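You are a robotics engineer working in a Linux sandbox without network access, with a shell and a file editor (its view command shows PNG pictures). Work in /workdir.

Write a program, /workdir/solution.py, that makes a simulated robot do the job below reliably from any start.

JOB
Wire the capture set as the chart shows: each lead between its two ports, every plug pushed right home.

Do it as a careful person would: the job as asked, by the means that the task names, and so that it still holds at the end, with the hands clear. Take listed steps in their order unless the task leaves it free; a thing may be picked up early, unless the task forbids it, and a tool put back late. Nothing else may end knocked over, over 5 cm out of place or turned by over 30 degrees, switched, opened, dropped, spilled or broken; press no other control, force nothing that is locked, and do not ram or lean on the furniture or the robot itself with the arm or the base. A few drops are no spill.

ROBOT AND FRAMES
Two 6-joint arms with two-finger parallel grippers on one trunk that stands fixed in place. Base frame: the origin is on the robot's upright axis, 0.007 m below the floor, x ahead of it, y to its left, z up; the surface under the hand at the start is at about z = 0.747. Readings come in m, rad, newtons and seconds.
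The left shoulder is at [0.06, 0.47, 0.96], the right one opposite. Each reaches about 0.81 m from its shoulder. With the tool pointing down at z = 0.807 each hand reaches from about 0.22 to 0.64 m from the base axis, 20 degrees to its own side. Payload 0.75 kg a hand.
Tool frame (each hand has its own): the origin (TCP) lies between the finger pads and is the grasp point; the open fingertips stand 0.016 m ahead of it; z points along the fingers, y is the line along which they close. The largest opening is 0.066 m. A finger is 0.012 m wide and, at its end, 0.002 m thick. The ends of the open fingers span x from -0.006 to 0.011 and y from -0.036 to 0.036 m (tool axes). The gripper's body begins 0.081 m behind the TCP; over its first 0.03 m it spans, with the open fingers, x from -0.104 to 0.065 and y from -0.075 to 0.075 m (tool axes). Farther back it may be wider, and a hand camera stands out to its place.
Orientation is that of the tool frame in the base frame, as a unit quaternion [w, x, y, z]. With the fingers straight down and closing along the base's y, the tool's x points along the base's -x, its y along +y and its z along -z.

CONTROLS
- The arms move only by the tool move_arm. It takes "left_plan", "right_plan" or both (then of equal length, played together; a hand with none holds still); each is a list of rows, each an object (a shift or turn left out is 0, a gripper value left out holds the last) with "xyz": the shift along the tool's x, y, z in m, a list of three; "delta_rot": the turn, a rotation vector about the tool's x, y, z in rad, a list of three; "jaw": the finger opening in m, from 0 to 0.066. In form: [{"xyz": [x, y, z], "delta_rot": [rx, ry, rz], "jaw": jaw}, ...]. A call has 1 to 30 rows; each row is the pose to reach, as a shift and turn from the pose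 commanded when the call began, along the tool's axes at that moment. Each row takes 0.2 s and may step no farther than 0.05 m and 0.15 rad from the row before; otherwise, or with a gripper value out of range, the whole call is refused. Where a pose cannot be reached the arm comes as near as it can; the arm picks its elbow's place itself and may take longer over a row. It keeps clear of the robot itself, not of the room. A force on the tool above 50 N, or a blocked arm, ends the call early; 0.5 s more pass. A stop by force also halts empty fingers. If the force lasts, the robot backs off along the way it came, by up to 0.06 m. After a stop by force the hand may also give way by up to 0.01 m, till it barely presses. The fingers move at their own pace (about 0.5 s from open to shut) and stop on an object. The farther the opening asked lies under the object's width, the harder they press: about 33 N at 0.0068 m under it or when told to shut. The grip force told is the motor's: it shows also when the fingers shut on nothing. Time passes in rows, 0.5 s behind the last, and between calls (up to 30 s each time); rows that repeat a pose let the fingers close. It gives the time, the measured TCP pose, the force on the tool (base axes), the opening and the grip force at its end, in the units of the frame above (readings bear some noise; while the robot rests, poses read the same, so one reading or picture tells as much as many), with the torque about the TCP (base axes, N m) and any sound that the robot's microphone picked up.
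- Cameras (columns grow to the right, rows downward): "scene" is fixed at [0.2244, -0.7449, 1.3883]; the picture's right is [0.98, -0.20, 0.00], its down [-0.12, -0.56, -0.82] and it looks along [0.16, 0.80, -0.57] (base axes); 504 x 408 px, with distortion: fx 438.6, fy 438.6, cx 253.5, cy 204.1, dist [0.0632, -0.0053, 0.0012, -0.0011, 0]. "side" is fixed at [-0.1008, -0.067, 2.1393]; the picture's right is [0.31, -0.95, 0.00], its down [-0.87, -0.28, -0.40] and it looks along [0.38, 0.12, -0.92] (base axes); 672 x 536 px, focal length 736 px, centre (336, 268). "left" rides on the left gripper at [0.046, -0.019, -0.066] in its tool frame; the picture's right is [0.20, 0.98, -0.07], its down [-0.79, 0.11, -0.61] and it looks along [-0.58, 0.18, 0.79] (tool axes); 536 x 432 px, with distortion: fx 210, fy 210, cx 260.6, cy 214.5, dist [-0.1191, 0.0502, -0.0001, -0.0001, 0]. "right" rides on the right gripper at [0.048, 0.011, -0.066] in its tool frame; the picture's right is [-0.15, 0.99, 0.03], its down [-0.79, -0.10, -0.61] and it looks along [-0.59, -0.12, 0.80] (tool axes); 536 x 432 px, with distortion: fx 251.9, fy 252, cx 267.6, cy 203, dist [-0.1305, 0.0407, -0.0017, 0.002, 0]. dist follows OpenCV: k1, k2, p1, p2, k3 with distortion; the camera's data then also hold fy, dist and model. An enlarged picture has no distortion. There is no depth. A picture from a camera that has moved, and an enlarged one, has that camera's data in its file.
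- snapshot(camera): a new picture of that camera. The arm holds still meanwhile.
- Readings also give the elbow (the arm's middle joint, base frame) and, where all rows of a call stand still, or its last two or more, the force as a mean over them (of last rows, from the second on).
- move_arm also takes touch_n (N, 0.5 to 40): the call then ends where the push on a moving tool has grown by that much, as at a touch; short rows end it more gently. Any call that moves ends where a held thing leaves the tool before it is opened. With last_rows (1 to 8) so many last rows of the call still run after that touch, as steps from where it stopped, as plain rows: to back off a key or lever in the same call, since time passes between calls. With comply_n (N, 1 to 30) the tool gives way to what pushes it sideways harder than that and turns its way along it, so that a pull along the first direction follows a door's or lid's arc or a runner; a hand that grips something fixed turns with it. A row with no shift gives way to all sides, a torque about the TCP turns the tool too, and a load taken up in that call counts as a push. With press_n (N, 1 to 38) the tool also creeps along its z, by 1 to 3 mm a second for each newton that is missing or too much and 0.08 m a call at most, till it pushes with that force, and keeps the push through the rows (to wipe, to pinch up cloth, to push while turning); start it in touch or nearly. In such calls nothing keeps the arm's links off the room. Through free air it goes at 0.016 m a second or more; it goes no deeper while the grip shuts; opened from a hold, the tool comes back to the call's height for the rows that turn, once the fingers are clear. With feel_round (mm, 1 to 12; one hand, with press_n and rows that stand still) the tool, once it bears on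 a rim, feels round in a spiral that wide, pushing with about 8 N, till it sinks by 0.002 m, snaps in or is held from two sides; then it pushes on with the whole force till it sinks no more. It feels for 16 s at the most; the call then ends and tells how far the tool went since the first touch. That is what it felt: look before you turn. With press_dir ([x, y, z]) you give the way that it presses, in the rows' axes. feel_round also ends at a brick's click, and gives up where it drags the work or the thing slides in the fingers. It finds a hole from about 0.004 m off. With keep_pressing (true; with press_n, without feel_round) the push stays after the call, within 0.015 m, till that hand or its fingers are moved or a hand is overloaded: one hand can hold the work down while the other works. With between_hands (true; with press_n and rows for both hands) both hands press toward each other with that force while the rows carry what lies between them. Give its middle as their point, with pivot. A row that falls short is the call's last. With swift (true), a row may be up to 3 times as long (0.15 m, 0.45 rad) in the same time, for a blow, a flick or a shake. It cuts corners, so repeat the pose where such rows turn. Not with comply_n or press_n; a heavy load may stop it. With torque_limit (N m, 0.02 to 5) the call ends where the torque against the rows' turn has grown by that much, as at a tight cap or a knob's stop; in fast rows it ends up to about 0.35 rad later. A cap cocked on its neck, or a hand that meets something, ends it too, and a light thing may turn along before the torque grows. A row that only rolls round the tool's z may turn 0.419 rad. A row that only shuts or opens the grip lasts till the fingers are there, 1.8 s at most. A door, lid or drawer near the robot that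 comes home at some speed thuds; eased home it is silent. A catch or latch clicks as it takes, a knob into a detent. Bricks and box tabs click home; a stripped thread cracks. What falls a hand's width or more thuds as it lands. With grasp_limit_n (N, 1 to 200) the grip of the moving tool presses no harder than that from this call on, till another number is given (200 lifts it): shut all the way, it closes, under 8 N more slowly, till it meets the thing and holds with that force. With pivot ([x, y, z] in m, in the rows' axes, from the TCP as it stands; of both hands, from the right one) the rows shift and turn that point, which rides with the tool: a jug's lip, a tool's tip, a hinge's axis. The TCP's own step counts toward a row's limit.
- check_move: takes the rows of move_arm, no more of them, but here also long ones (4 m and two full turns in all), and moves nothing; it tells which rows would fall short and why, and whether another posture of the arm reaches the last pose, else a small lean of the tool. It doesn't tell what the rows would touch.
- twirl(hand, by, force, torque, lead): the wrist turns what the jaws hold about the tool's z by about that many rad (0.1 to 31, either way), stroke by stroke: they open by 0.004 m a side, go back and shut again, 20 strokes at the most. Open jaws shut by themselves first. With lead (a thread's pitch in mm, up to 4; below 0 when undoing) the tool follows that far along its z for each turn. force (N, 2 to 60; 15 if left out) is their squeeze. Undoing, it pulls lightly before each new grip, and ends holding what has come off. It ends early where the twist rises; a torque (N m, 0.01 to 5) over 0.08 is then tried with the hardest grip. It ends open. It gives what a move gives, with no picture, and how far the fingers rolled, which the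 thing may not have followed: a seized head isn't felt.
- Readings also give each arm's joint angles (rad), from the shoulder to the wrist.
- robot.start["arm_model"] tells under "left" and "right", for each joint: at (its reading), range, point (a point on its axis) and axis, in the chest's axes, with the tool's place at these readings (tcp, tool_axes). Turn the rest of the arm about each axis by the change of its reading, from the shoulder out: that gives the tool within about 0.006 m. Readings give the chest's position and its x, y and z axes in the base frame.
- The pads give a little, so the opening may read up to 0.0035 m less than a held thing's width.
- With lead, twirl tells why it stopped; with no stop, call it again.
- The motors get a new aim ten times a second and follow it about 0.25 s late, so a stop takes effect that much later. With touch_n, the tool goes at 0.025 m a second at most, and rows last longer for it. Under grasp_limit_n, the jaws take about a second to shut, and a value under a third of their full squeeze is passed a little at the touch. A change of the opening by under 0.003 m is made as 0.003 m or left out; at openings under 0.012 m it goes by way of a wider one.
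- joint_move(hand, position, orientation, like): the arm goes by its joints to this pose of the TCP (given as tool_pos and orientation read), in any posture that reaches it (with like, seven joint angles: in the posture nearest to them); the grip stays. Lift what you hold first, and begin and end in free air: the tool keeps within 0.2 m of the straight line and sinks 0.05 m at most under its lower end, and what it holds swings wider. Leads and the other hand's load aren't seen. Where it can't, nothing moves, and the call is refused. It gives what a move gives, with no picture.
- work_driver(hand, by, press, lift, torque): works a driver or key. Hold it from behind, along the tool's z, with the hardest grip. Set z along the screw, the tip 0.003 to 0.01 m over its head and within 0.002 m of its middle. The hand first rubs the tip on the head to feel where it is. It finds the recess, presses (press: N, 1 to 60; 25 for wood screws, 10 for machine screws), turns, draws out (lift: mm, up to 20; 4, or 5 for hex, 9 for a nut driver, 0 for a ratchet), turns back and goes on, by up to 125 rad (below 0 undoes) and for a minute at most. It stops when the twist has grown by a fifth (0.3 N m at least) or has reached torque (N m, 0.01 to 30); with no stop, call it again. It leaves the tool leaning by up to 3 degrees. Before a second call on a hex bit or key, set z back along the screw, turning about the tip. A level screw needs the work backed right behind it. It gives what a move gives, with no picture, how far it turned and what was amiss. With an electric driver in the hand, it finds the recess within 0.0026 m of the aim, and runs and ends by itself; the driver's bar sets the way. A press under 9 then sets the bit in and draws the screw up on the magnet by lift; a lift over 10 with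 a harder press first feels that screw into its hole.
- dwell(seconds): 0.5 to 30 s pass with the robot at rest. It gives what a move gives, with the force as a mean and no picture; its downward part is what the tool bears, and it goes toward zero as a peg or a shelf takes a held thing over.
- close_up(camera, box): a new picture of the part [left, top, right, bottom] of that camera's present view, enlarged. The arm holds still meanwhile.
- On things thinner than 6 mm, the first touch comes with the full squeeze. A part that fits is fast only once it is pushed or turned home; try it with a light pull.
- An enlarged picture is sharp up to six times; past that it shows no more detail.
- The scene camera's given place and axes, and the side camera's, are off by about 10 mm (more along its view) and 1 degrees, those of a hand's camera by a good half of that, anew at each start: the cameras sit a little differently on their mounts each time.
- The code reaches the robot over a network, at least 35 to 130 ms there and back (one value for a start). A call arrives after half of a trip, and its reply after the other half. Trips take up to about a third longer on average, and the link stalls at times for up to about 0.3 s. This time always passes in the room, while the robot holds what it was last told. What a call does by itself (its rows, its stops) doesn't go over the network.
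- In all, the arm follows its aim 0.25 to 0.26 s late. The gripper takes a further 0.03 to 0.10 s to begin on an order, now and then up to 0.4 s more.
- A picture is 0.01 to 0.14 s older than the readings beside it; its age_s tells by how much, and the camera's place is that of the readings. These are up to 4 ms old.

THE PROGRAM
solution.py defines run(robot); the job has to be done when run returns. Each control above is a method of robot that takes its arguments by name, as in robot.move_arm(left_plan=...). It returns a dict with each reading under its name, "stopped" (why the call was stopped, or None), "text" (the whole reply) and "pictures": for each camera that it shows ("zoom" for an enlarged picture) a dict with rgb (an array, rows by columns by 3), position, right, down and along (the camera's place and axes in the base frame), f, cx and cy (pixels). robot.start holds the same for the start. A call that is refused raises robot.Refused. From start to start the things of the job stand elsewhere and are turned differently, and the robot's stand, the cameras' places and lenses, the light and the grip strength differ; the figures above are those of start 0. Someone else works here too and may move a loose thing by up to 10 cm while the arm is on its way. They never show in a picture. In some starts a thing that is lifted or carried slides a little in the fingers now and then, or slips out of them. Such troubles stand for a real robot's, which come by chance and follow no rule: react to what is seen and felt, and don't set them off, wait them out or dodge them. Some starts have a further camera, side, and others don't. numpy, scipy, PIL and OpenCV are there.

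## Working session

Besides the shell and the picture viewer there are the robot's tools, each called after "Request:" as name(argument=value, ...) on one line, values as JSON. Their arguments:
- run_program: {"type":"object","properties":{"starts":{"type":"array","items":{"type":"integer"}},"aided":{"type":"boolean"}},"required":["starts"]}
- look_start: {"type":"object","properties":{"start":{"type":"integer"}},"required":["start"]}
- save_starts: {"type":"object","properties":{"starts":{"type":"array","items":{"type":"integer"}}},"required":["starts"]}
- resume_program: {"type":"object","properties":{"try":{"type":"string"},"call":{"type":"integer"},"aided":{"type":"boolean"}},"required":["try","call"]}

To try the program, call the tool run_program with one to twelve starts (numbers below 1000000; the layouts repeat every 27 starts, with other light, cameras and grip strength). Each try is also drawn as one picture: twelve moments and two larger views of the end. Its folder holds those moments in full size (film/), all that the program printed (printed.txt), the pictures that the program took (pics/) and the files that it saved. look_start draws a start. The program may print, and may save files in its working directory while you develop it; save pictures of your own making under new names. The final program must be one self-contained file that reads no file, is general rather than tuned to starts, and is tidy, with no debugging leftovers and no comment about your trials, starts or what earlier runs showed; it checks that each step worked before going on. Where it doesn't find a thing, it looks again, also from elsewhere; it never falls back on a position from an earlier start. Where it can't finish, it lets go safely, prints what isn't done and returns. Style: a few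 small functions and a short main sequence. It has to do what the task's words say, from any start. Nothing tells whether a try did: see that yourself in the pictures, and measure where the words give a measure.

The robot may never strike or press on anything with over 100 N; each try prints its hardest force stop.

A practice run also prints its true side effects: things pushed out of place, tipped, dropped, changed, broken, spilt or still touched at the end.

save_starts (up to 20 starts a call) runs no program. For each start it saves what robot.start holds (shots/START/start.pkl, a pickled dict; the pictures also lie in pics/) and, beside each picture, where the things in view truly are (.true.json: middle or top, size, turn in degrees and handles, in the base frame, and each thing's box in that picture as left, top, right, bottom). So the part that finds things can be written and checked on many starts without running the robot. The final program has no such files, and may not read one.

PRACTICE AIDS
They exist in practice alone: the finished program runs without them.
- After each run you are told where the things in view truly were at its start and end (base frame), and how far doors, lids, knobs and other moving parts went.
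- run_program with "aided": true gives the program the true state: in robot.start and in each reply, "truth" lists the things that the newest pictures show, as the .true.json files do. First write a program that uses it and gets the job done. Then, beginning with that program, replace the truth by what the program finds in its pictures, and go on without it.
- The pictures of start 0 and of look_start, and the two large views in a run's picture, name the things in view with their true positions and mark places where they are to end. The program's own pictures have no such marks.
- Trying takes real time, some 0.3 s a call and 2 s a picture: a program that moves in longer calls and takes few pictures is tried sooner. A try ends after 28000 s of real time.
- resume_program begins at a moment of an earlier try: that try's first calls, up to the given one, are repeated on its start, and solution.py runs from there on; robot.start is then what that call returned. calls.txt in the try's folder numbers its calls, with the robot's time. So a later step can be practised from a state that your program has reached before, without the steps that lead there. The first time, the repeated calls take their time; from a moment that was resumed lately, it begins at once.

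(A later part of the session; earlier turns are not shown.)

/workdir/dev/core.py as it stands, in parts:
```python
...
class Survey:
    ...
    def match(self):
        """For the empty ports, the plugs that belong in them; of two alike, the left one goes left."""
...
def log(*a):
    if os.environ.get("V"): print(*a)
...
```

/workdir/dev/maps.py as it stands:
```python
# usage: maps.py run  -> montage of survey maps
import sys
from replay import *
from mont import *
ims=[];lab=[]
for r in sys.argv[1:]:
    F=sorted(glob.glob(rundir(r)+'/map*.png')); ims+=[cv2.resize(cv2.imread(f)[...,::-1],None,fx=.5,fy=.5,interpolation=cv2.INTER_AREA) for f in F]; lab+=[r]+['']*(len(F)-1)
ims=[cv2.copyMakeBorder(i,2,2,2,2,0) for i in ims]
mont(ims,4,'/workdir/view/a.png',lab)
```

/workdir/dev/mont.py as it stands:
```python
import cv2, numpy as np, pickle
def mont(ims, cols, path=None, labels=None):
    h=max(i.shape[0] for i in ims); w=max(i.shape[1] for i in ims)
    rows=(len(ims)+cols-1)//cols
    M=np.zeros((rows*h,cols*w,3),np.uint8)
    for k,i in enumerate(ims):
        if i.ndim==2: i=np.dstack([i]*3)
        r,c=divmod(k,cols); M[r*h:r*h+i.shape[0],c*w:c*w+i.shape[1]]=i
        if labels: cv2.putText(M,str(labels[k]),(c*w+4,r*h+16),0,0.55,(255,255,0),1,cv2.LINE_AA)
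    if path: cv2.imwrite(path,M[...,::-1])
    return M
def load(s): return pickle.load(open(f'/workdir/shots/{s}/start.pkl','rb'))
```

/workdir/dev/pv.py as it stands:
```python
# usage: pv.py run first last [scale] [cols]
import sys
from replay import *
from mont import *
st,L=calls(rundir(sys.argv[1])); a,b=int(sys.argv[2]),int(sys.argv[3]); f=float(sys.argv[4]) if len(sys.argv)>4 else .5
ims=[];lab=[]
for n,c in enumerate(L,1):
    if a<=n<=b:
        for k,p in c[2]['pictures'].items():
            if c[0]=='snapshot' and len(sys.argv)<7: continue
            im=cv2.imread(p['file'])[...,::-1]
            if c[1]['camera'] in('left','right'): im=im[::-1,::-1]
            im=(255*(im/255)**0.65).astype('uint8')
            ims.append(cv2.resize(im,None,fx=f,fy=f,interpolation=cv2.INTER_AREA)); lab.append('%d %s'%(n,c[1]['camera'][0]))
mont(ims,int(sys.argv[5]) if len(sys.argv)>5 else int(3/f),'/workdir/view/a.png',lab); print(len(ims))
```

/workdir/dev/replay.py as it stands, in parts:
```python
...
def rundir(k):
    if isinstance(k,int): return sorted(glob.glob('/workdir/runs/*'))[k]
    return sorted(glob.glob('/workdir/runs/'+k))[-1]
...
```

```bash
cd /workdir/dev; cut -c1-150 ../runs/013_start0/log.txt | sed 's/  */ /g' | head -150; python3 maps.py 013_start0 013_start2 013_start12
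```

```text
0
fingers [ 6.1 1.2 -2.5] 0.82
fingers [ 2.5 -1.8 1.9] 0.91
cal [ 3.7 1.1 -7.7 -5.9 1.4 -2.5 -2.3 3.6 5.4 5.8 -2.9 -1.1 11.5 -4. -3.7 -30.5 -5.2 25.1 2.3 2.7 -0.3 -2.7 -1.1 -0.2 
== 87 TRACK left 20 [424.9 194. ] -4 | CH 0.97/0.2 LO 0.95/1.3 MA 0.95/1.7 PO 0.97/0.3 TR 0.93/0.0 SY 0.93/0.1 LI 0.90/0.4 DA 0.90/1.3
 hover 90 0.94 [-0.3 -1.3] T[-0.5 1.2 -2.1] a-0 t0
 down 2.0 0.17 [ 2.4 -2.2] [-1.9 1.9 -0.3] [-0.2 -1.6 15.7]
 grip 0.0159 [-2. 2.1 -0.2] [ 0.2 0.3 13. ]
 held 94 w15.9 fit 0.48 [-1.5 0. 0. ] p-2 T[-0.6 1.1 -2.1] a1 t0
 held 98 w15.9 fit 0.49 [-0.9 0. -0.9] p-4 T[-0.6 1.1 -3.3] a-0 t0
 aim [-0.5 1.2 -1.3]
 aim [ 0.4 -0.1 0.3]
 in 0 [-7.8 -0.5 0.2] [-6.1 3.2 5. ] 0.0159
 in 3 [-6.5 -0.1 0.5] [ 7.2 -11.6 0.1] 0.0159
 in 6 [-5.5 -0.3 0.3] [-21.5 16.4 2.5] 0.0159
 in 9 [-3.8 -0.2 0.4] [-19.1 11.4 1. ] 0.0159
 [107] ['heard: snap']
 in 12 [-0.8 -0.4 0.3] [-26.2 15.6 1.5] 0.0159
 end 15 True [-0.5 -0.6 0.2] [-32.7 10.9 2.5] 0.0159
 home? TRACK 112 0.93 [-0.9 0.3] T[-0.9 0.7 -3.2] a-0 t1
== 117 SYNC right 20 [400.4 -26.9] 13 | CH 0.97/0.3 LO 0.95/1.3 MA 0.95/1.6 PO 0.97/0.2 SY 0.91/0.1 LI 0.90/0.4 DA 0.91/1.3
 hover 120 0.93 [ 0. -1.9] T[-0.6 2.6 -2.5] a-0 t0
 down 0.0 0.04 [-0.5 -1.1] [-0.8 -1.9 -0.7] [-6.3 -9.8 11.8]
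 grip 0.0112 [-1.2 -1. -1. ] [-4. -5.1 10.5]
 held 124 w11.2 fit 0.41 [-0.6 0. 1. ] p-6 T[-0.9 2.7 -2.5] a-0 t0
 held 128 w11.2 fit 0.41 [-1.4 0. 1.2] p-10 T[-1. 1.4 -4.2] a-0 t0
 aim [-0.9 -0.8 -0.5]
 aim [-0.1 0.6 0. ]
 in 0 [-5.9 0.7 0.2] [-15.9 -4.9 8.4] 0.0112
 in 3 [-5.7 0.6 0.2] [-5.1 0.4 6.9] 0.0112
 in 6 [-4.2 -0. 0.5] [-8.4 0.1 0.2] 0.0112
 [136] ['heard: snap']
 in 9 [-0.5 -0.2 0.6] [-16.8 -4.1 0.1] 0.0112
 end 12 True [-0.1 -0. 0.2] [-37.6 -8.8 4.7] 0.0112
 home? SYNC 141 0.93 [0.3 0.3] T[-1.9 0.7 -4.4] a-0 t-1
== 146 LINK right 25 [ 466.2 -208.8] -11 | CH 0.97/0.2 LO 0.95/1.3 MA 0.94/1.6 PO 0.97/0.2 LI 0.91/0.0 DA 0.90/1.3
 hover 149 0.94 [-0.8 -1.8] T[-0.9 1.2 -2.8] a0 t0
 down -8.0 0.01 [-0.8 0.3] [ 0.6 -0.6 0.3] [-7. -3.5 14.1]
 grip 0.0138 [ 0.4 -1.4 0.4] [-5.5 -4.9 15.3]
 held 153 w13.8 fit 0.36 [-3.5 -0. 1.5] p-6 T[-0.5 0.6 -2.8] a-1 t0
 held 157 w13.8 fit 0.40 [-0.6 0. -1.2] p-12 T[ 0. 1.9 -3.7] a0 t12
 aim [-1.6 -0.4 -1.4]
 aim [ 0.7 0. -1.1]
 aim [-0.5 1.1 0.5]
 aim [0.3 0.2 0.4]
 in 0 [-11. 0. -2.9] [-15.2 -13.9 2.5] 0.0138
 in 3 [-11.2 0.1 -2.8] [ 4.2 9.4 -5. ] 0.0138
 in 6 [-10.7 0. -2.6] [-10.6 -5. -4.4] 0.0138
 in 9 [-10.2 0.1 -2.7] [-19.7 -12.4 -2.1] 0.0138
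 end 12 False [-10.2 0.1 -2.7] [-19.7 -12.4 -2.1] 0.0138
 aim [-0.1 1. 0.6]
 aim [ 0.8 -0.3 0.1]
 in 0 [-11.6 0.2 -0.7] [-8.1 -2.2 6.3] 0.0138
 in 3 [-11.8 0.3 -0.4] [ 4.1 11.4 -2.1] 0.0138
 in 6 [-10.2 0.4 -0.4] [-22. -15.6 3.7] 0.0138
 in 9 [-9.2 0.4 -0. ] [-24.7 -15.8 4.2] 0.0138
 in 12 [-9.3 0.7 0. ] [-14.4 -3.4 0. ] 0.0138
 in 15 [-8.5 0.5 0.7] [-22.1 -9.8 -4.8] 0.0138
 in 18 [-8.1 0.5 0.7] [-32.6 -17.7 0.4] 0.0138
 in 21 [-8. 0.6 0.6] [-16.4 8.1 4.9] 0.0138
 in 24 [-8. 0.7 0.8] [-17. 11.7 1.1] 0.0138
 in 27 [-7.9 0.6 0.8] [-44.8 -20.6 0.1] 0.0138
 end 30 False [-7.9 0.6 0.8] [-44.8 -20.6 0.1] 0.0138
 aim [ 0.6 1.1 -0.3]
 aim [0.3 0.6 0.3]
 in 0 [-9.9 -0.1 -1.8] [-13.2 -14.3 1.5] 0.0138
 in 3 [-7.9 -0. -1.3] [-5.5 -3. -4.8] 0.0138
 in 6 [-7.5 0.1 -1.6] [-19.5 -13.4 0.7] 0.0138
 in 9 [-7.4 0.2 -1.5] [-15.4 -6.4 -0.5] 0.0138
 in 12 [-4.7 0.6 0. ] [-7.6 3.7 -6.6] 0.0138
 [195] ['heard: snap']
 in 15 [-1.9 0.2 -0.1] [-23.4 -11.9 -2.2] 0.0138
 end 18 True [-0.5 0.6 0. ] [-35.5 -16.3 0. ] 0.0138
 home? LINK 200 0.94 [-1.7 0.2] T[ 0. 1.5 -3.4] a-0 t2
== 205 POWER left 20 [429.4 334.9] -9 | CH 0.96/0.3 LO 0.95/1.4 MA 0.95/1.6 PO 0.97/0.2 DA 0.92/1.1
 hover 208 0.82 [-0.9 -1.8] T[-1. 1.3 -2. ] a1 t0
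 down -8.0 0.02 [ 0.5 -0.6] [-1.5 0.6 -0.8] [-2.2 -2.3 10.3]
 grip 0.0104 [-1.2 1.5 -0.8] [-0.1 -0.6 14.1]
 held 212 w10.4 fit 0.32 [-6. -0. 5.1] p-10 T[-1.2 0.7 -2. ] a-1 t0
 held 216 w10.4 fit 0.38 [-3.7 -0. 3.6] p-11 T[ 0.7 1. -3.7] a0 t0
 aim [ 0.2 -0.8 -0.7]
 aim [ 0.2 -0.2 -0.9]
 aim [-0.8 -0.1 1.1]
 aim [0.2 0.6 0.2]
 in 0 [-7.8 0. -0.3] [-13.8 8.6 3.7] 0.0104
 in 3 [-7.5 -0.1 -0.5] [ 1.8 -5.3 2.8] 0.0104
 in 6 [-7.5 -0.1 -0.4] [-13. 7.1 -1.5] 0.0104
 in 9 [-6.8 -0.1 -0.4] [-9.8 -0.1 -2.4] 0.0104
 in 12 [-5.5 0.1 -0.1] [-21.2 6.6 -2.5] 0.0104
 in 15 [-4.3 -0.2 0.2] [-17.2 3.1 -2.9] 0.0104
 [231] ['heard: snap']
 in 18 [-1.2 -0.3 0.1] [-31.3 9. 2.2] 0.0104
 end 21 True [-0.8 -0.6 -0.1] [-47.2 15.2 3.7] 0.0104
 home? POWER 236 0.74 [ 0.9 -0.3] T[-1.9 1.1 -3.2] a1 t1
== 241 CHARGE left 20 [402. 231.7] -2 | CH 0.97/0.0 LO 0.95/1.2 MA 0.94/0.5 DA 0.93/1.1
 hover 244 0.92 [-2.1 -1.7] T[-1.1 0.8 -2.5] a-1 t0
 down 2.0 0.12 [ 0.9 -2.8] [-1.7 1.4 -0.4] [-4. -0.1 13.3]
 grip 0.0112 [-2. 0.5 -0.3] [ 0.5 -0.8 13.5]
 held 248 w11.2 fit 0.37 [-3.5 -0. -6. ] p15 T[-1.2 1.3 -2.5] a-1 t0
 held 252 w11.2 fit 0.23 [8.6 0. 1. ] p-11 T[-1.2 1. -2.6] a-1 t0
 aim [ 0.1 -0.6 -0.2]
 in 0 [-3.6 -0.1 -1.3] [-10.1 0. 0.9] 0.0112
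 in 3 [-3.4 -0.3 -1. ] [-6.9 -1.4 -8.8] 0.0112
 in 6 [-3.3 -0.2 -1. ] [-12.7 -0.3 -9.6] 0.0112
 in 9 [-3.2 -0.2 -0.9] [-12.7 0.6 -9.7] 0.0112
 in 12 [-2. -0.1 -1. ] [-15.9 -0.1 -10.5] 0.0112
 in 15 [ 0.5 -0.2 -1. ] [-17.4 0.3 -10.5] 0.0112
 [261] ['heard: snap']
 in 18 [ 2.6 0.1 -1.3] [-27.3 0.2 -7.4] 0.0112
 end 21 True [ 2.7 0.1 -1.4] [-26.7 -0.4 -9.2] 0.0112
 home? CHARGE 266 0.82 [ 2.4 -0.9] T[-1.5 1.7 -4.1] a1 t-1
== 271 LOW left 20 [401.9 183.3] -69 | LO 0.97/0.1 MA 0.82/0.2 DA 0.92/1.1
 hover 274 0.95 [-1.4 -1.3] T[-0.5 -1.4 -2.1] a0 t0
 down 2.0 0.05 [-0.4 -1.3] [-1.3 -0.2 -0.4] [-2.4 0.6 13.7]
 grip 0.0159 [-1.3 -0.4 -0.4] [-3.8 2.6 18.1]
 held 278 w15.9 fit 0.50 [-1.5 0. 0.8] p-1 T[ 0.4 -1.3 -2.1] a0 t0
 held 282 w15.9 fit 0.38 [-1.5 0. 2.1] p-6 T[-0.2 1.2 -2.4] a-0 t0
 aim [0.4 0.1 0.2]
 in 0 [-5.7 0.2 -0.3] [-14. 5.3 6.8] 0.0159
 in 3 [-5.3 0.1 -0.2] [-7.3 -0.9 -0.2] 0.0159
 in 6 [-5.1 0.1 -0.2] [-12.3 -0.7 0.2] 0.0159
 in 9 [-3.8 0.1 -0.3] [-17.8 2.1 0.4] 0.0159
 [289] ['heard: snap']
 in 12 [-1.1 0.1 -0.3] [-20.9 3.3 -0.3] 0.0159
 end 15 True [ 0.1 -0.2 -0.6] [-36.1 5. 2.4] 0.0159
 home? LOW 294 0.94 [-0.5 0.9] T[-0.3 0.2 -2.2] a-0 t0
== 299 DATA right 20 [ 445.6 -266.7] -59 | MA 0.83/0.1 DA 0.91/1.1
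 hover 302 0.92 [ 1. -2.1] T[-1.3 -1.7 -2.8] a1 t0
 down 0.0 0.19 [ 0.9 -0.3] [1.2 0.6 2.3] [-0.4 -1.9 13.3]
 grip 0.014 [1.5 0.9 2.7] [-0.6 -2.4 18.1]
 held 306 w14.0 fit 0.49 [ 1.1 0. -0.3] p-6 T[ 0.1 -2.3 -2.7] a-1 t0
 held 310 w13.8 fit 0.49 [1.4 0. 0.1] p-7 T[-0.4 1.1 -2.6] a-1 t0
 aim [-0.3 -0.4 -1.5]
 aim [0.8 0.7 1. ]
 aim [-0.4 -0.7 0.1]
 in 0 [-8.7 0.7 0.1] [-10.5 -5.5 3.3] 0.0138
 in 3 [-7.8 0.7 0.2] [-10.6 -4. 0.3] 0.0138
 in 6 [-6.2 0.8 0.2] [-17.9 -8.3 1.4] 0.0138
 in 9 [-5.8 0.9 0.3] [-15.4 -4.5 -0.4] 0.0138
 in 12 [-4.3 0.8 0.2] [-17.4 -4.5 -1.6] 0.0138
 [322] ['heard: snap']
 in 15 [-1.3 0.7 0.1] [-22.9 -6.1 -1.7] 0.0138
 end 18 True [-1. 0.8 -0.2] [-40.6 -11.5 1.1] 0.0138
 home? DATA 327 0.94 [-0.1 0.4] T[-1.7 1.4 -2.4] a-0 t0
== 332 None | MA 0.84/0.1
```

View /workdir/view/a.png

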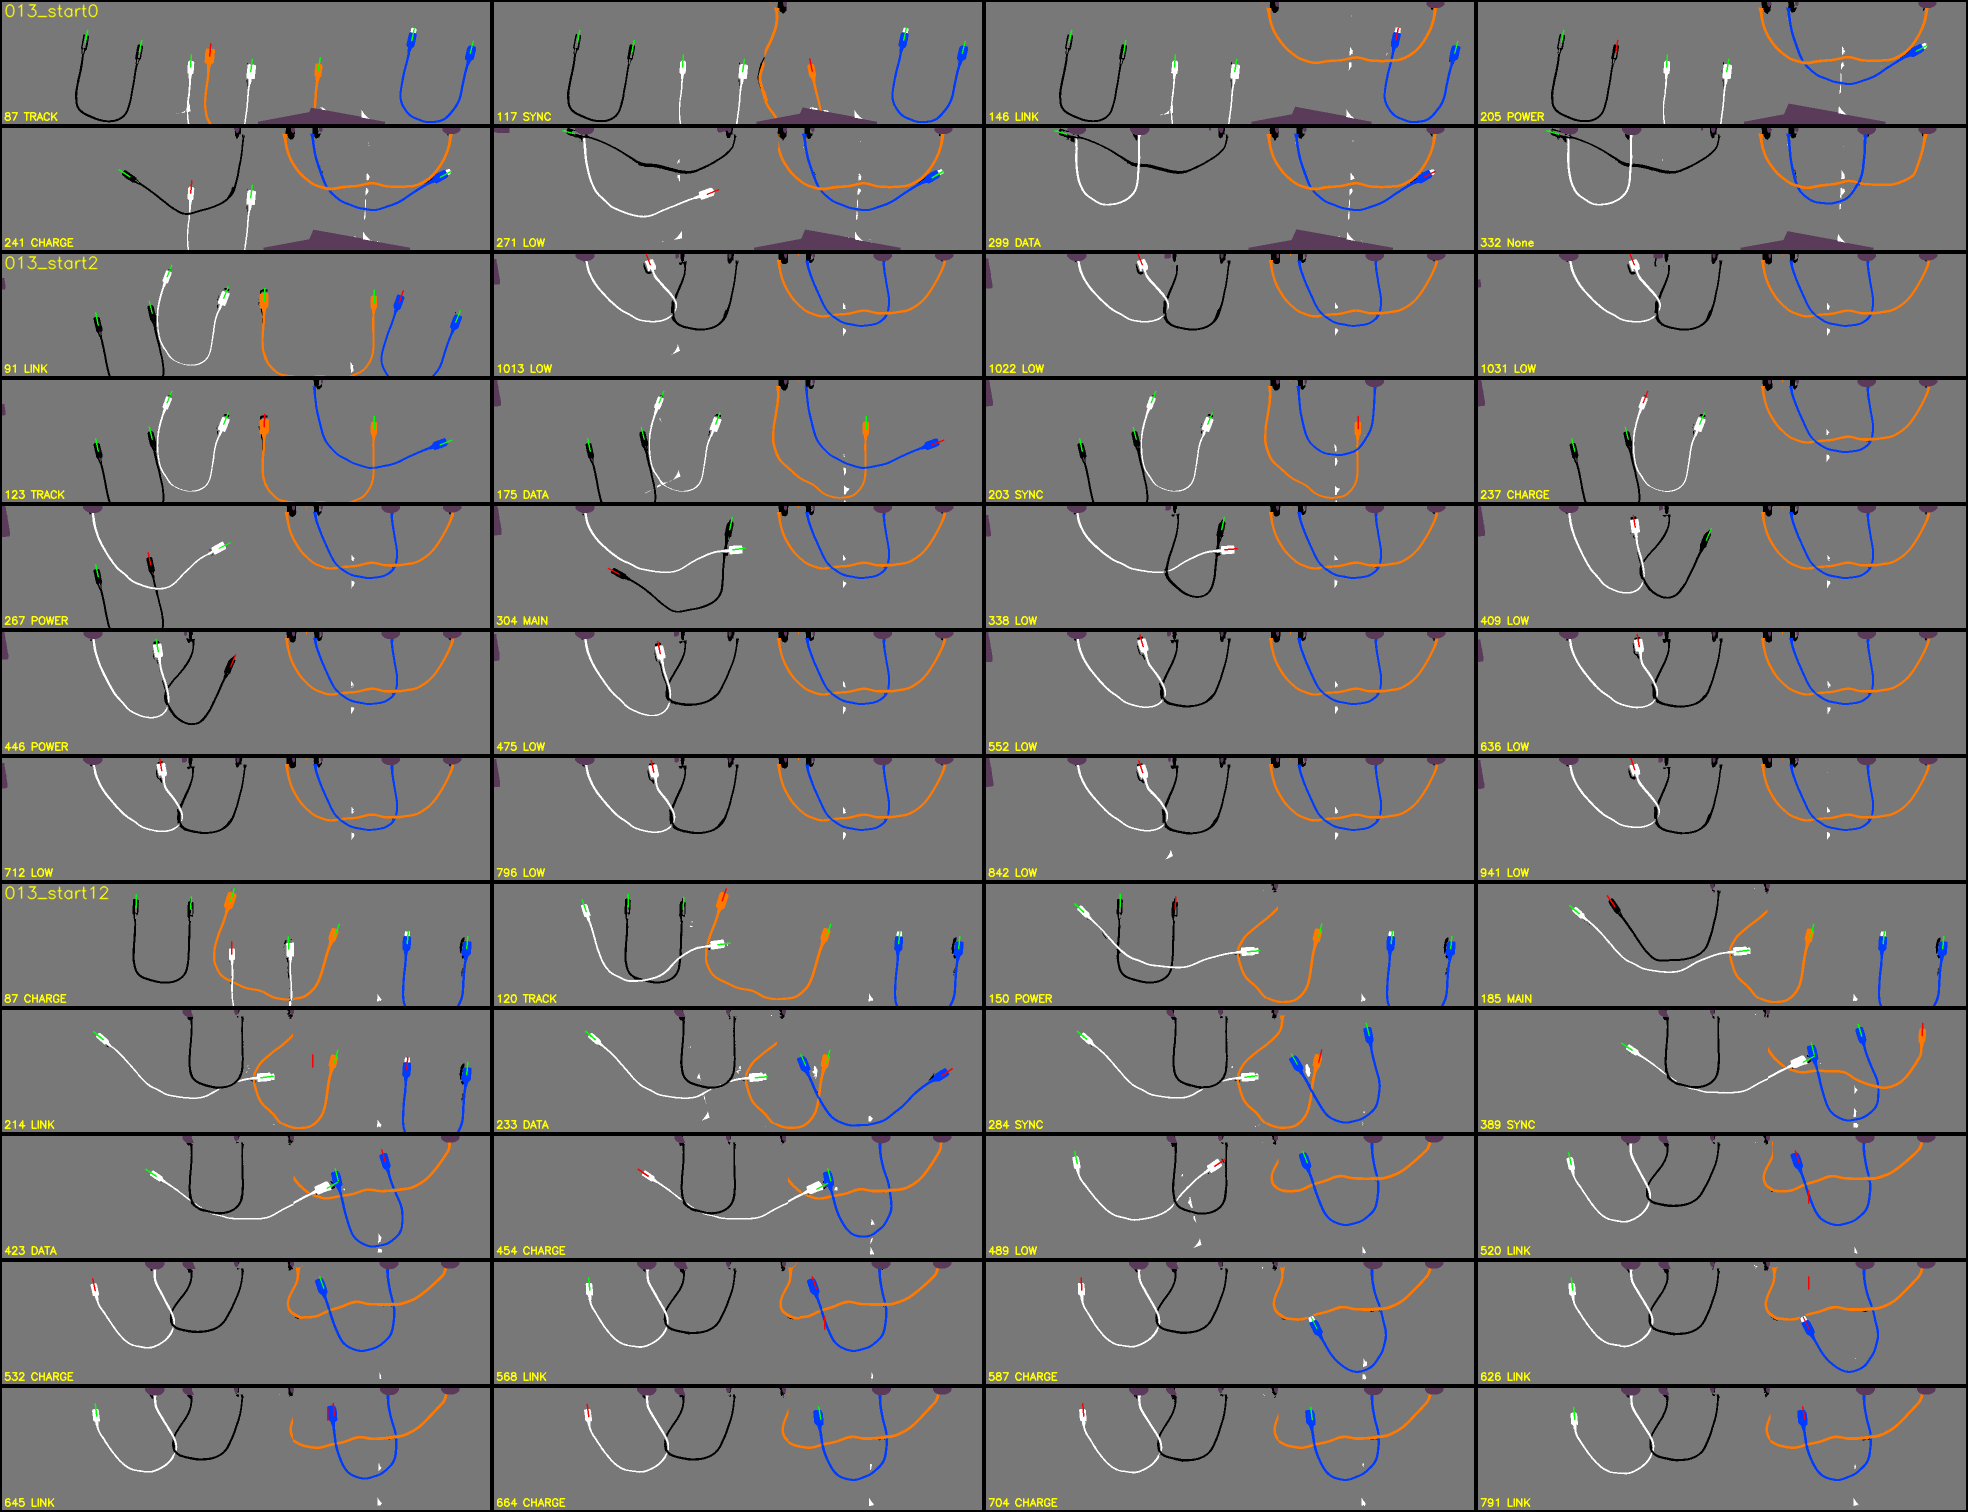

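```bash
cd /workdir/dev; cat > lg.py <<'E'
# usage: lg.py run [first last] [full]
import sys,re
from replay import rundir
a,b=(int(sys.argv[2]),int(sys.argv[3])) if len(sys.argv)>3 else (0,1e9); full=sys.argv[-1]=='full'; n=0
for l in open(rundir(sys.argv[1])+'/log.txt'):
    if l.startswith('=='): n=int(l.split()[1]); l=l if full else l.split('|')[0]
    if a<=n<=b and (full or not re.match(r"  (in|aim)|fingers|cal|.*heard: snap",l)): print(re.sub(r'\[ ','[',re.sub(' +',' ',l.rstrip()))[:130])
E
python3 lg.py 013_start2 0 640; echo; python3 lg.py 013_start12 0 600
```

```text
0
 -0.2] sd 47.92
== 91 LINK right 20 [378.2 -211.9] -25
 hover 94 0.93 [-2.4 0.3] T[-6.3 -4.7 0.8] a0 t0
 down 2.0 0.21 [0.8 0.9] [-0.1 -0.8 0.6] [-5.9 -5.2 13.6]
 grip 0.0139 [-0.4 -1. 0.6] [-5.1 -4.5 13.5]
 held 98 w13.9 fit 0.42 [1.6 -0. -0.6] p-5 T[-5.9 -4.6 0.8] a0 t0
 held 102 w13.9 fit 0.45 [0.6 0. 0.3] p-5 T[-7.6 -1.5 0.5] a-0 t0
 end 21 True [-0.7 0.7 -0.3] [-38.9 -12.6 -0.6] 0.0139
 home? LINK 118 0.92 [-1.3 -0.2] T[-6.9 -1.7 0.4] a0 t-1
== 123 TRACK left 20 [412.2 55.1] -8
 hover 126 0.93 [0.1 1.7] T[-9.4 -2. 0.5] a-1 t0
 down 0.0 0.04 [0.5 -0.8] [-0.7 2.1 -0.8] [-0.4 -2.9 15.6]
 grip 0.0158 [0.4 6.5 -1. ] [-6.3 8.5 15.6]
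 held 130 w15.8 fit 0.46 [0. 0. 0.3] p-9 T[-9.2 -1.5 0.5] a0 t0
 held 134 w15.8 fit 0.45 [-0.6 0. 0.9] p-9 T[-7.8 -1. 0.6] a1 t0
 end 12 False [-6.9 -1.1 -0.5] [-2.2 -12. -4.3] 0.0158
 end 12 False [-10.3 -0.1 -2.3] [-0.4 -11.1 -1.7] 0.0158
 end 27 True [-0.4 -2.6 -1.2] [-41.6 20. -3.6] 0.0158
 home? TRACK 170 0.93 [0.3 -0.1] T[-10.5 -1.1 1.7] a0 t-2
== 175 DATA right 20 [337.4 -289.6] -76
 hover 178 0.9 [-0.9 -1.4] T[0.4 -9.1 0.8] a1 t0
 down 2.0 0.1 [0.6 -1.2] [-2. 2.6 0.6] [-0.4 -1.4 10.5]
 grip 0.0139 [-2.5 -2.2 0.3] [-7.4 -2.7 19. ]
 held 182 w13.9 fit 0.38 [-3.5 0. 0.3] p-11 T[0. -8.8 0.8] a-0 t0
 held 186 w13.9 fit 0.43 [2.2 0. -1.5] p-9 T[-8.4 -0.7 0.9] a-1 t0
 end 15 True [0.1 0.1 -0.5] [-29.3 -4.6 -6.6] 0.0139
 home? DATA 198 0.89 [-0.7 -0.1] T[-7.4 -1.8 0.6] a0 t0
== 203 SYNC right 20 [383.9 -162.3] -7
 hover 206 0.91 [-1.2 0.6] T[-7.9 -2. 0.1] a1 t0
 down 2.0 0.14 [1.5 1.9] [-1.5 -2.2 0.6] [0.5 0. 14.1]
 grip 0.011 [-1.5 -3. 0.5] [-3.5 -2.5 16.9]
 held 210 w11.0 fit 0.39 [2.2 0. -2.2] p-6 T[-8.6 -1.1 1.1] a-0 t0
 held 214 w11.0 fit 0.39 [3.6 0. -1.7] p-4 T[-8.4 -1. 1.3] a-0 t0
 end 27 True [2.2 0. -0.4] [-44.1 -1.5 -4.7] 0.011
 home? SYNC 232 0.91 [1.5 -0.2] T[-8.2 -1.5 0.6] a-1 t-5
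== 237 CHARGE left 20 [481.7 242.5] -26
 hover 240 0.91 [-2. 1.] T[-8.6 -5.2 0.1] a1 t0
 down 2.0 0.05 [-0. -0.6] [1.7 0.8 1.3] [-4.6 2.8 13.4]
 grip 0.0112 [1.7 7.4 1.2] [-4.3 7. 11.2]
 held 244 w11.2 fit 0.45 [-3.6 -0. 2.7] p-3 T[-9.2 -4.9 1.1] a-2 t0
 held 248 w11.2 fit 0.28 [5.4 0. -1.8] p1 T[-9.1 -1. -0.2] a-1 t1
 end 21 True [1.3 -0.1 -1.2] [-36.5 5.8 -11.1] 0.011
 home? CHARGE 262 0.91 [-0.6 -0.1] T[-8.2 -1. -1. ] a0 t-1
== 267 POWER left 20 [413.7 283.4] 6
 hover 270 0.93 [3.3 0.6] T[-12.4 1.2 0.6] a-0 t0
 down 0.0 0.0 [2.5 -0.7] [-0.8 0.6 1.5] [-2.1 1.4 16.9]
 grip 0.0106 [-0.5 5.8 1.1] [-7.9 7.2 25.3]
 held 274 w10.6 fit 0.40 [-5.7 -0. -1.5] p6 T[-12.8 0.4 1.6] a0 t1
 held 278 w10.6 fit 0.47 [-6.3 0. -1.2] p7 T[-12.4 -1.6 2.6] a0 t1
 [294] ['stopped in row 2 (left hand): the force on the tool passed its limit at 50 N (the readings are from after the stop); the 
 TROUBLE the left arm stopped in row 2 (left hand): the force on the tool passed its limit at 50 N (the readings are from after th
== 304 MAIN left 20 [400.8 332.9] 56
 hover 307 0.87 [2.1 -0.1] T[-6. 8.4 0.6] a-1 t0
 down 0.0 0.0 [1.2 -1.7] [0.1 1.5 1.5] [-1.2 0.3 18.1]
 grip 0.0104 [0. 3.1 1.4] [-2.6 0.7 21.2]
 held 311 w10.4 fit 0.43 [-5.4 0. -1.5] p6 T[-6.9 8.2 0.6] a0 t0
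 held 315 w10.6 fit 0.46 [-2.2 0. -3.3] p6 T[-10.5 -1. 1.6] a1 t0
 end 27 True [0.4 -1.1 0.1] [-37.4 7.6 -6.1] 0.0106
 home? MAIN 333 0.67 [0.6 0. ] T[-11.4 -1.7 1.1] a0 t-3
== 338 LOW left 20 [423.9 101.4] -92
 hover 341 0.88 [5.1 -1.5] T[-0.4 -11.3 2.5] a-1 t-4
 down 0.0 0.0 [-1.1 0.8] [0.2 1. -0.2] [-3.9 4.3 13.1]
 grip 0.0161 [-0.5 2.8 -0.3] [-2.6 4.7 10.6]
 held 345 w16.1 fit 0.49 [-2.5 0. 0.3] p-1 T[-1.5 -11.2 1.6] a2 t-4
 held 349 w16.0 fit 0.32 [6.1 0. -3.9] p-1 T[-11.5 -1.1 1.1] a2 t-4
 end 12 False [-6.9 0.7 -4.4] [-6. -0.4 -5.5] 0.016
 end 12 False [-7. -1.2 -3.3] [-10.4 -0.3 -6.8] 0.0158
 end 33 False [-2.2 -0.9 0.6] [-44.9 10.3 -4.1] 0.0158
 end 12 False [-6.6 -0.5 -2.4] [-6.8 -1.5 -6.6] 0.0158
 end 12 False [-6.5 -1.6 -2.1] [-6.8 -0.5 -5.7] 0.0158
 TROUBLE the white plug doesn't go into LOW 400
== 409 LOW left 20 [486.4 258.8] 1
 hover 412 0.93 [2.1 2.1] T[-11.4 -2.1 3.5] a2 t-10
 down 2.0 0.19 [1. -0.] [-1.4 0.5 1.4] [-1.9 1.2 13.3]
 grip 0.016 [-0.9 5.5 1.3] [-1.6 4.4 19.2]
 held 416 w16.0 fit 0.47 [-2.3 0. 2. ] p6 T[-12.5 -0.7 3.5] a1 t-10
 held 420 w16.0 fit 0.34 [2.4 0. -1.6] p6 T[-11.2 -0.8 3.6] a1 t-10
 [436] ['stopped in row 2 (left hand): the force on the tool passed its limit at 50 N (the readings are from after the stop); the 
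 TROUBLE the left arm stopped in row 2 (left hand): the force on the tool passed its limit at 50 N (the readings are from after th
== 446 POWER left 20 [445.3 119.3] -29
 hover 449 0.9 [0.9 2. ] T[-10.2 -5.7 0.6] a-1 t0
 down -6.0 0.0 [-0.3 1. ] [2.2 -0.5 0.2] [-6.3 7. 12.6]
 grip 0.0106 [2.4 7.1 -0.2] [-5.2 11. 16.8]
 held 453 w10.6 fit 0.42 [-4.7 0. -4.8] p14 T[-10.4 -6.2 0.7] a0 t0
 held 457 w10.6 fit 0.41 [-4.3 0. -5.1] p18 T[-11.3 -1.2 0.6] a1 t0
 end 18 True [2.8 -0.7 -0.3] [-33.6 13.2 -1.2] 0.0106
 home? POWER 470 0.68 [-0.2 0. ] T[-9.5 -1.1 0.3] a0 t0
== 475 LOW left 20 [484. 240.5] 6
 hover 478 0.94 [1.5 2.7] T[-10.3 -1.7 3.5] a2 t-11
 down -8.0 0.04 [-1.8 0.7] [1.7 -1.3 1.1] [-8. 5.2 13.7]
 grip 0.016 [2.6 2.7 0.9] [-9.1 5.9 18.8]
 held 482 w16.0 fit 0.36 [-0.6 -0. 4. ] p4 T[-9.1 0.5 3.5] a1 t-11
 held 486 w16.0 fit 0.31 [8.7 0. 2.7] p27 T[-8.6 -0.9 3.3] a1 t-10
 end 12 False [-7.1 -0.6 -0.4] [-27.3 9. 5.6] 0.0158
 end 12 False [-9.7 -0.2 -1.9] [-11.2 0.1 -2.8] 0.0158
 end 12 False [-7.5 -0.5 -1.1] [-12.7 1.3 -5.6] 0.0158
 end 12 False [-9.5 -1.3 -2.6] [-13.4 -0.5 -7.6] 0.0158
 end 12 False [-9.5 -1. -2.2] [-7.1 -1.9 -4.2] 0.0158
 TROUBLE the white plug doesn't go into LOW 543
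== 552 LOW left 20 [500. 256.8] 11
 hover 555 0.93 [1.3 3.5] T[-11.8 -1. 4.5] a4 t-16
 down -6.0 0.2 [-0.1 0.4] [2.2 -2.2 1.2] [-1.2 2.4 16.1]
 grip 0.016 [2.9 3.1 1.2] [-7.9 8.3 19.3]
 held 559 w16.0 fit 0.38 [-3.1 0. 4.8] p12 T[-11.3 0.7 4.5] a1 t-16
 held 563 w16.0 fit 0.24 [-6. 0. 4.2] p1 T[-10.9 -0.9 4.9] a1 t-16
 end 33 False [-4.5 -1. -0.1] [-39.9 7.8 -1.7] 0.0158
 end 12 False [-7.1 -0.9 -1.3] [-14.8 0.9 -1.4] 0.0158
 end 33 False [-3.9 -0.9 -0.9] [-42.7 6.2 -2.1] 0.016
 end 24 False [-3.8 -2.4 1.6] [-39.8 8.5 7.3] 0.016
 end 24 False [-1.5 -1. 1.3] [-38.5 9.9 7.9] 0.016
 TROUBLE the white plug doesn't go into LOW 627
== 636 LOW left 20 [498.9 249.1] 3
 hover 639 0.91 [1.2 3.8] T[-11.8 -3.5 5.5] a4 t-21
 down -8.0 0.16 [-0.8 0.2] [1.2 0.3 1.4] [-6.3 2.9 13.8]
 grip 0.0158 [2. 5.9 1.1] [-8. 7.7 18.7]
 held 643 w15.8 fit 0.27 [0.6 0. 5.4] p17 T[-10.1 -1.4 5.5] a-1 t-20
 held 647 w15.8 fit 0.27 [-6.9 -0. 6.5] p5 T[-9.2 -1.3 5.2] a-1 t-20
 end 12 False [-7.1 -0.6 0. ] [-18.7 2.3 7.4] 0.0158
 end 12 False [-7.8 -1.3 -3.2] [-7.2 -2.4 -2.5] 0.0158
 end 33 False [-4.8 -1.3 0.5] [-43. 8.7 1.6] 0.0158
 end 12 False [-7.2 -0.5 -3.2] [-14.3 1.7 -5.8] 0.0158
 end 12 False [-7.4 -1.1 -2. ] [-15. 1.1 -5.1] 0.0158
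 TROUBLE the white plug doesn't go into LOW 703

0
== 87 CHARGE left 20 [429.3 179.8] -4
 hover 90 0.92 [-0.1 1.3] T[0.5 -0.3 -0.2] a-0 t-4
 down 2.0 0.08 [0.6 -0.7] [-0.9 0.2 0.1] [-1.9 0.2 14.3]
 grip 0.011 [-1.3 -0.7 0.1] [-1.7 -0.2 13.9]
 held 94 w11.0 fit 0.42 [-4.6 0. 2.4] p-1 T[0.5 0.5 -0.2] a-0 t-3
 held 98 w11.0 fit 0.28 [4.2 0. -2.4] p6 T[-2. 1.3 0.3] a-0 t-3
 [110] ['stopped in row 2 (left hand): the force on the tool passed its limit at 50 N (the readings are from after the stop); the 
 TROUBLE the left arm stopped in row 2 (left hand): the force on the tool passed its limit at 50 N (the readings are from after th
== 120 TRACK left 20 [535.6 172.7] -23
 hover 123 0.94 [0.9 0.5] T[-0.4 1.4 -0.8] a-0 t0
 down 2.0 0.13 [0.7 -0.9] [-1.1 0.6 0.1] [-1.7 2.1 16.6]
 grip 0.0158 [-1.5 -3.4 0.5] [-4.1 0.9 13.8]
 held 127 w15.8 fit 0.49 [-1.2 0. 0.1] p-4 T[0.3 0.9 -0.8] a0 t0
 held 131 w15.8 fit 0.49 [-0.9 0. -0.3] p-2 T[1.9 1.4 -1.2] a1 t0
 end 21 True [2.3 0.3 -0. ] [-38.9 14.8 -0.3] 0.0158
 home? TRACK 145 0.94 [-0.1 -0.1] T[2.3 1.3 -1.1] a0 t0
== 150 POWER left 20 [526.3 252.6] -8
 hover 153 0.78 [0.6 -0.1] T[-0.6 1.3 -0.6] a2 t0
 down 0.0 0.0 [4. -1.] [-1.9 0.2 -0. ] [-6.1 3.2 10.9]
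 grip 0.0103 [-2.7 -4.1 0.1] [-3.8 1.1 9.9]
 held 157 w10.3 fit 0.40 [-7.6 0. -1.8] p8 T[-0.9 1.4 -0.6] a-0 t0
 held 161 w10.3 fit 0.45 [-8. 0. -0.3] p6 T[-0.3 0.5 -1.1] a-0 t0
 end 18 True [5.7 -0.5 1.1] [-30.2 9.3 -1.4] 0.0106
 home? POWER 180 0.69 [1.2 0. ] T[-0.7 1.5 -1.2] a-1 t-1
== 185 MAIN left 20 [542.2 356.6] 29
 hover 188 0.85 [1. -1.5] T[-0.5 2.4 -0.6] a0 t0
 down 0.0 0.0 [1.1 -0.7] [-0.2 1.4 -0.4] [-5.6 -0.4 14.3]
 grip 0.0106 [-0.7 -0.7 -0.3] [-2.3 -1. 11.2]
 held 192 w10.6 fit 0.38 [-4.7 -0. 0.9] p-6 T[-1. 2.3 -0.6] a0 t0
 held 196 w10.6 fit 0.42 [-6. 0. -2.7] p1 T[-1. 1.5 -1.1] a0 t0
 end 12 True [1.9 -0.3 -0. ] [-25.5 5. 0.9] 0.0106
 home? MAIN 209 0.53 [10.8 1.7] T[-10.6 -0.4 -1.1] a0 t0
== 214 LINK right 15 [416.1 -170.5] -10 STAGE
 hover 217 0.93 [-2.4 -3. ] T[3.8 2.8 -1.4] a0 t0
 down 2.0 0.11 [1.4 0.1] [-0.9 -2.8 -0.3] [-7.1 -4.9 30.3]
 grip 0.0139 [-1.3 0.9 -0.4] [-3.1 0.5 21.4]
 held 221 w13.9 fit 0.45 [0.5 0. -1. ] p-1 T[3.9 1.8 -1.4] a-0 t0
== 233 DATA right 20 [396.7 -254.2] -64
 hover 236 0.91 [0.6 -4. ] T[1.5 3.5 -1.4] a2 t0
 down 2.0 0.14 [-1.6 -2.4] [1.2 -1.5 -0.2] [-13.8 -11.5 24.8]
 grip 0.0139 [0.8 2.6 -0.3] [-5.8 -4.2 18.7]
 held 240 w13.9 fit 0.49 [-2.4 0. -6.9] p21 T[1. 2.3 -1.4] a1 t0
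 held 244 w13.9 fit 0.46 [0.5 0. -0.6] p-4 T[3.7 1.4 -1. ] a0 t-1
 end 12 False [-9.8 -0.3 -4.1] [-13.9 -1.5 -5.2] 0.0139
 [274] ['stopped in row 2 (right hand): the force on the tool passed its limit at 50 N (the readings are from after the stop); the
 TROUBLE the right arm stopped in row 2 (right hand): the force on the tool passed its limit at 50 N (the readings are from after 
== 284 SYNC right 20 [445.5 -27.8] -19
 hover 287 0.92 [0.2 -0.9] T[1.6 2.5 -1.2] a-0 t0
 down 2.0 0.24 [1.3 1.5] [-0.2 2.2 7.1] [0.8 1.6 1.9]
 grip 0.011 [-0.2 2. 6.9] [-4. -5.7 3.2]
 held 291 w11.0 fit 0.62 [-5.9 0. -4.2] p17 T[1.9 2.3 -1.2] a2 t0
 held 295 w10.8 fit 0.56 [0. 0. -4.8] p17 T[2.1 2.5 -0.4] a2 t0
 end 30 False [8.4 3.4 12.7] [-40.6 0.4 3.2] 0.0108
 end 18 False [8.4 3.8 12.9] [-38.8 -6.7 7.2] 0.0108
 end 18 False [8.5 0.1 10.8] [-39.6 -6.4 7.3] 0.0108
 end 33 False [8.4 -0.4 1.1] [-46. -2.8 -1.5] 0.0108
 end 33 False [8.3 1.3 0.8] [-41.2 -1.3 -0.3] 0.0108
 TROUBLE the orange plug doesn't go into SYNC 380
== 389 SYNC right 20 [477. -255.5] -8
 hover 392 0.92 [-2.6 -2.5] T[2.4 1.6 -0.2] a-0 t-3
 down 2.0 0.24 [-0.4 -2.2] [-0.8 1.3 0. ] [-9.5 -5.5 14.3]
 grip 0.011 [-1.2 4.1 -0.1] [-6. -2. 12.]
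 held 396 w11.0 fit 0.41 [-3.8 0. -0.3] p-9 T[1.6 2.5 -0.2] a-1 t-3
 held 400 w11.0 fit 0.40 [0.9 -0. 0. ] p-1 T[1.7 2. -0.8] a-0 t-3
 end 15 True [4.5 -0.1 -0.4] [-35.1 -6.6 -1.5] 0.011
 home? SYNC 418 0.94 [1.8 0.1] T[3.7 1.6 -2.5] a-1 t-3
== 423 DATA right 20 [488.3 -134. ] 12
 hover 426 0.94 [-3.3 -1.2] T[4.5 1.1 -1.4] a1 t0
 down 2.0 0.2 [-1.7 -2.3] [0.8 1. 0.1] [-6.9 -4.6 14.5]
 grip 0.0139 [0.9 3.2 -0.2] [-8.8 -6. 14.1]
 held 430 w13.9 fit 0.46 [0.5 -0. -0.4] p-4 T[4.1 1. -1.4] a0 t0
 held 434 w13.9 fit 0.46 [-1.4 0. 0.9] p-4 T[3.7 1.8 -1.1] a1 t0
 end 18 True [-0.1 -0.1 -0. ] [-36.1 -5.9 0.1] 0.0139
 home? DATA 449 0.94 [-0.3 -0.3] T[3.7 2.1 -0.9] a0 t0
== 454 CHARGE left 20 [502.5 324.7] 50
 hover 457 0.92 [-1. -0.6] T[1.7 2.1 -1.2] a0 t0
 down -6.0 0.03 [-2.5 3.6] [1.4 3. -0.2] [-14.2 6.8 19.7]
 grip 0.011 [1.1 -0.8 -0.3] [-6.4 2.3 14.7]
 held 461 w11.0 fit 0.36 [-6.3 0. 3. ] p-14 T[2.3 2.1 -1.2] a0 t0
 held 465 w11.0 fit 0.25 [1.9 0. -3.6] p-27 T[-0.7 1.9 -1.1] a0 t-1
 [479] ['stopped in row 2 (left hand): the force on the tool passed its limit at 50 N (the readings are from after the stop); the 
 TROUBLE the left arm stopped in row 2 (left hand): the force on the tool passed its limit at 50 N (the readings are from after th
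== 489 LOW left 20 [508.4 174.4] -62
 hover 492 0.93 [-0.6 1.7] T[-0.3 0.6 -0.8] a1 t0
 down 0.0 0.0 [2.2 0.4] [-3.5 -1.1 0. ] [0.9 1.8 18.2]
 grip 0.0158 [-3. -4. 0.1] [-3.9 1.8 17.4]
 held 496 w15.8 fit 0.45 [-0.2 0. -0.4] p-1 T[-0.4 0.1 -0.8] a1 t0
 held 500 w15.8 fit 0.32 [8.7 0. -0.2] p-11 T[-0.6 1. -0.5] a1 t0
 end 12 True [1.2 -0.2 -0.6] [-35.4 5. 2.8] 0.0158
 home? LOW 515 0.94 [0.2 0.9] T[0. 1. -1.] a0 t-1
== 520 LINK right 15 [498.4 -10.4] 15 STAGE
 hover 523 0.95 [0.6 -0.4] T[3.7 1.1 -0.4] a2 t-3
 [525] ['right hand out of reach, approached as far as the arm can: row 4 (row 4: joint 2 at its end (1 is at the shoulder); short
 TROUBLE the right arm fell short 525
== 532 CHARGE left 20 [537.6 443.8] 7
 hover 535 0.93 [1.5 -0.7] T[-0.1 3.1 -1.2] a1 t0
 down 2.0 0.08 [2.6 0.9] [-2. 0.9 -0.6] [-0.7 1.6 11.2]
 grip 0.011 [-2.5 -3. -0.8] [-2.8 -1.3 11.6]
 held 539 w11.0 fit 0.37 [3.7 0. -3.5] p-1 T[-0.5 2.2 -1.2] a-0 t0
 held 543 w11.0 fit 0.27 [5.6 0. -4.5] p-1 T[-1.1 1.7 -0.9] a-0 t0
 [558] ['stopped in row 2 (left hand): the force on the tool passed its limit at 50 N (the readings are from after the stop); the 
 TROUBLE the left arm stopped in row 2 (left hand): the force on the tool passed its limit at 50 N (the readings are from after th
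== 568 LINK right 15 [498.3 -12.3] 14 STAGE
 hover 571 0.95 [1.6 0.5] T[3.1 2. -0.4] a1 t-3
 down 2.0 0.13 [-3.9 -2.2] [0.2 -0.7 0.3] [5.2 5.6 15.9]
 grip 0.0139 [0.2 -0.2 -0. ] [6. 7.1 15.4]
 held 575 w13.9 fit 0.47 [-1.6 0. -0.1] p-1 T[2.7 0.2 -0.4] a-2 t-3
== 587 CHARGE left 20 [538.1 438.8] -1
 hover 590 0.91 [0.9 -0.1] T[-0.4 2.2 -1.2] a0 t-1
 down 2.0 0.03 [2.3 2.9] [-1.3 2.9 -0.7] [0.7 1.7 14.3]
 grip 0.011 [-1.3 -2.2 -1.3] [-0.8 -2.6 15.3]
 held 594 w11.0 fit 0.37 [5. 0. -4.] p0 T[-0.2 1.4 -1.2] a-0 t-1
 held 598 w11.0 fit 0.29 [6.2 0. -5. ] p1 T[-0.5 1.6 -1.2] a0 t-1
 [616] ['stopped in row 2 (left hand): the force on the tool passed its limit at 50 N (the readings are from after the stop); the 
 TROUBLE the left arm stopped in row 2 (left hand): the force on the tool passed its limit at 50 N (the readings are from after th
```

```bash
cd /workdir/dev; python3 lg.py 013_start12 87 87 full | tail -n +7;  python3 lg.py 013_start12 150 150 full | tail -n +7;  python3 lg.py 013_start12 532 532 full | tail -n +7; grep -A1 -m1 '\[110\]' ../runs/013_start12/log.txt | head -1; head -5 ../runs/013_start2/log.txt; python3 pv.py 013_start12 88 200 0.5 8
```

```text
 aim [0.2 0.1 -0.2]
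 in 0 [-1.5 0.2 -0.2] [-6.9 0. 0.7] 0.011
 in 3 [-1.3 0.1 -0.3] [-11.8 0.5 1.7] 0.011
 in 6 [-1.3 0.1 -0.4] [-22.6 0.8 1.3] 0.011
 in 9 [-1.3 -0. -0.4] [-14. -0.3 -1.1] 0.011
 in 12 [-1.3 -0. -0.4] [-16. 0.9 -0.4] 0.011
 in 15 [-1.2 0. -0.3] [-23.9 1.1 -2.9] 0.011
 in 18 [-1. 0.1 -0.1] [-30.9 1.6 -2.1] 0.011
 in 21 [1.1 -0.1 1.6] [-35.1 1.6 1.8] 0.011
 in 24 [11.1 -0.2 9.6] [-36.1 1. 3.2] 0.011
 [110] ['stopped in row 2 (left hand): the force on the tool passed its limit at 50 N (the readings are from after the stop); the 
 TROUBLE the left arm stopped in row 2 (left hand): the force on the tool passed its limit at 50 N (the readings are from after th
 aim [-0.5 0.8 -0.7]
 aim [0.8 0.6 0.8]
 aim [-0.2 -1.2 0.4]
 aim [-1.5 0.3 -0.6]
 in 0 [-5.8 -0.1 -1.3] [-8.6 4.7 2.3] 0.0103
 in 3 [-5.8 0. -1.2] [-13.6 5.8 -2.2] 0.0103
 in 6 [-5.6 -0. -1.1] [6.1 -7.2 -4.9] 0.0103
 in 9 [-4.3 -0.2 -0.2] [-17.4 6.6 -2.7] 0.0106
 in 12 [-3. -0.1 -0.2] [-21.5 8. -1.1] 0.0106
 [175] ['heard: snap']
 in 15 [1.2 -0.2 0.9] [-18.6 6.5 -3.1] 0.0106
 end 18 True [5.7 -0.5 1.1] [-30.2 9.3 -1.4] 0.0106
 home? POWER 180 0.69 [1.2 0. ] T[-0.7 1.5 -1.2] a-1 t-1
 aim [1.2 2.7 0.5]
 aim [0.2 -0.5 -0.5]
 in 0 [-2.3 0.1 0.4] [-7.4 1. 1.3] 0.011
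 in 3 [-1.7 0.1 0. ] [-18.5 -0.8 5.3] 0.011
 in 6 [-1.6 0.1 -0.1] [-25.3 1.2 5.7] 0.011
 in 9 [-1.5 0. -0.2] [-27.2 1.1 6.1] 0.011
 in 12 [-1.5 -0. -0.3] [-16.6 2. 3.9] 0.011
 in 15 [-1.4 0. -0.4] [-29. 0.4 2.6] 0.011
 in 18 [-1.4 -0.1 -0.3] [-23.1 0.5 2.1] 0.011
 in 21 [-1.3 -0.2 -0.3] [-31.5 2.9 1.9] 0.011
 in 24 [1.3 -0.1 1.7] [-32.3 0.9 1.9] 0.011
 in 27 [12.2 0. 10.2] [-37.2 1.9 4.4] 0.011
 [558] ['stopped in row 2 (left hand): the force on the tool passed its limit at 50 N (the readings are from after the stop); the 
 TROUBLE the left arm stopped in row 2 (left hand): the force on the tool passed its limit at 50 N (the readings are from after th
   [110] ['stopped in row 2 (left hand): the force on the tool passed its limit at 50 N (the readings are from after the stop); the commanded pose is now the measured one']
0
fingers [7.5 1.1 5.5] 0.89
fingers [-1.6  1.5 -3.3] 0.81
cal [ -11.9   -3.3    0.1   31.8  -42.7   74.    -3.     9.3   -1.     7.7   -1.8   -4.4  -15.3    5.9   -7.1   35.5  -33.6   37.7   -0.6   -3.4    2.1   -5.1  -10.4   -5.2  -34.8  -30.8    6.7 -112.5
   -0.2] sd 47.92
26
```

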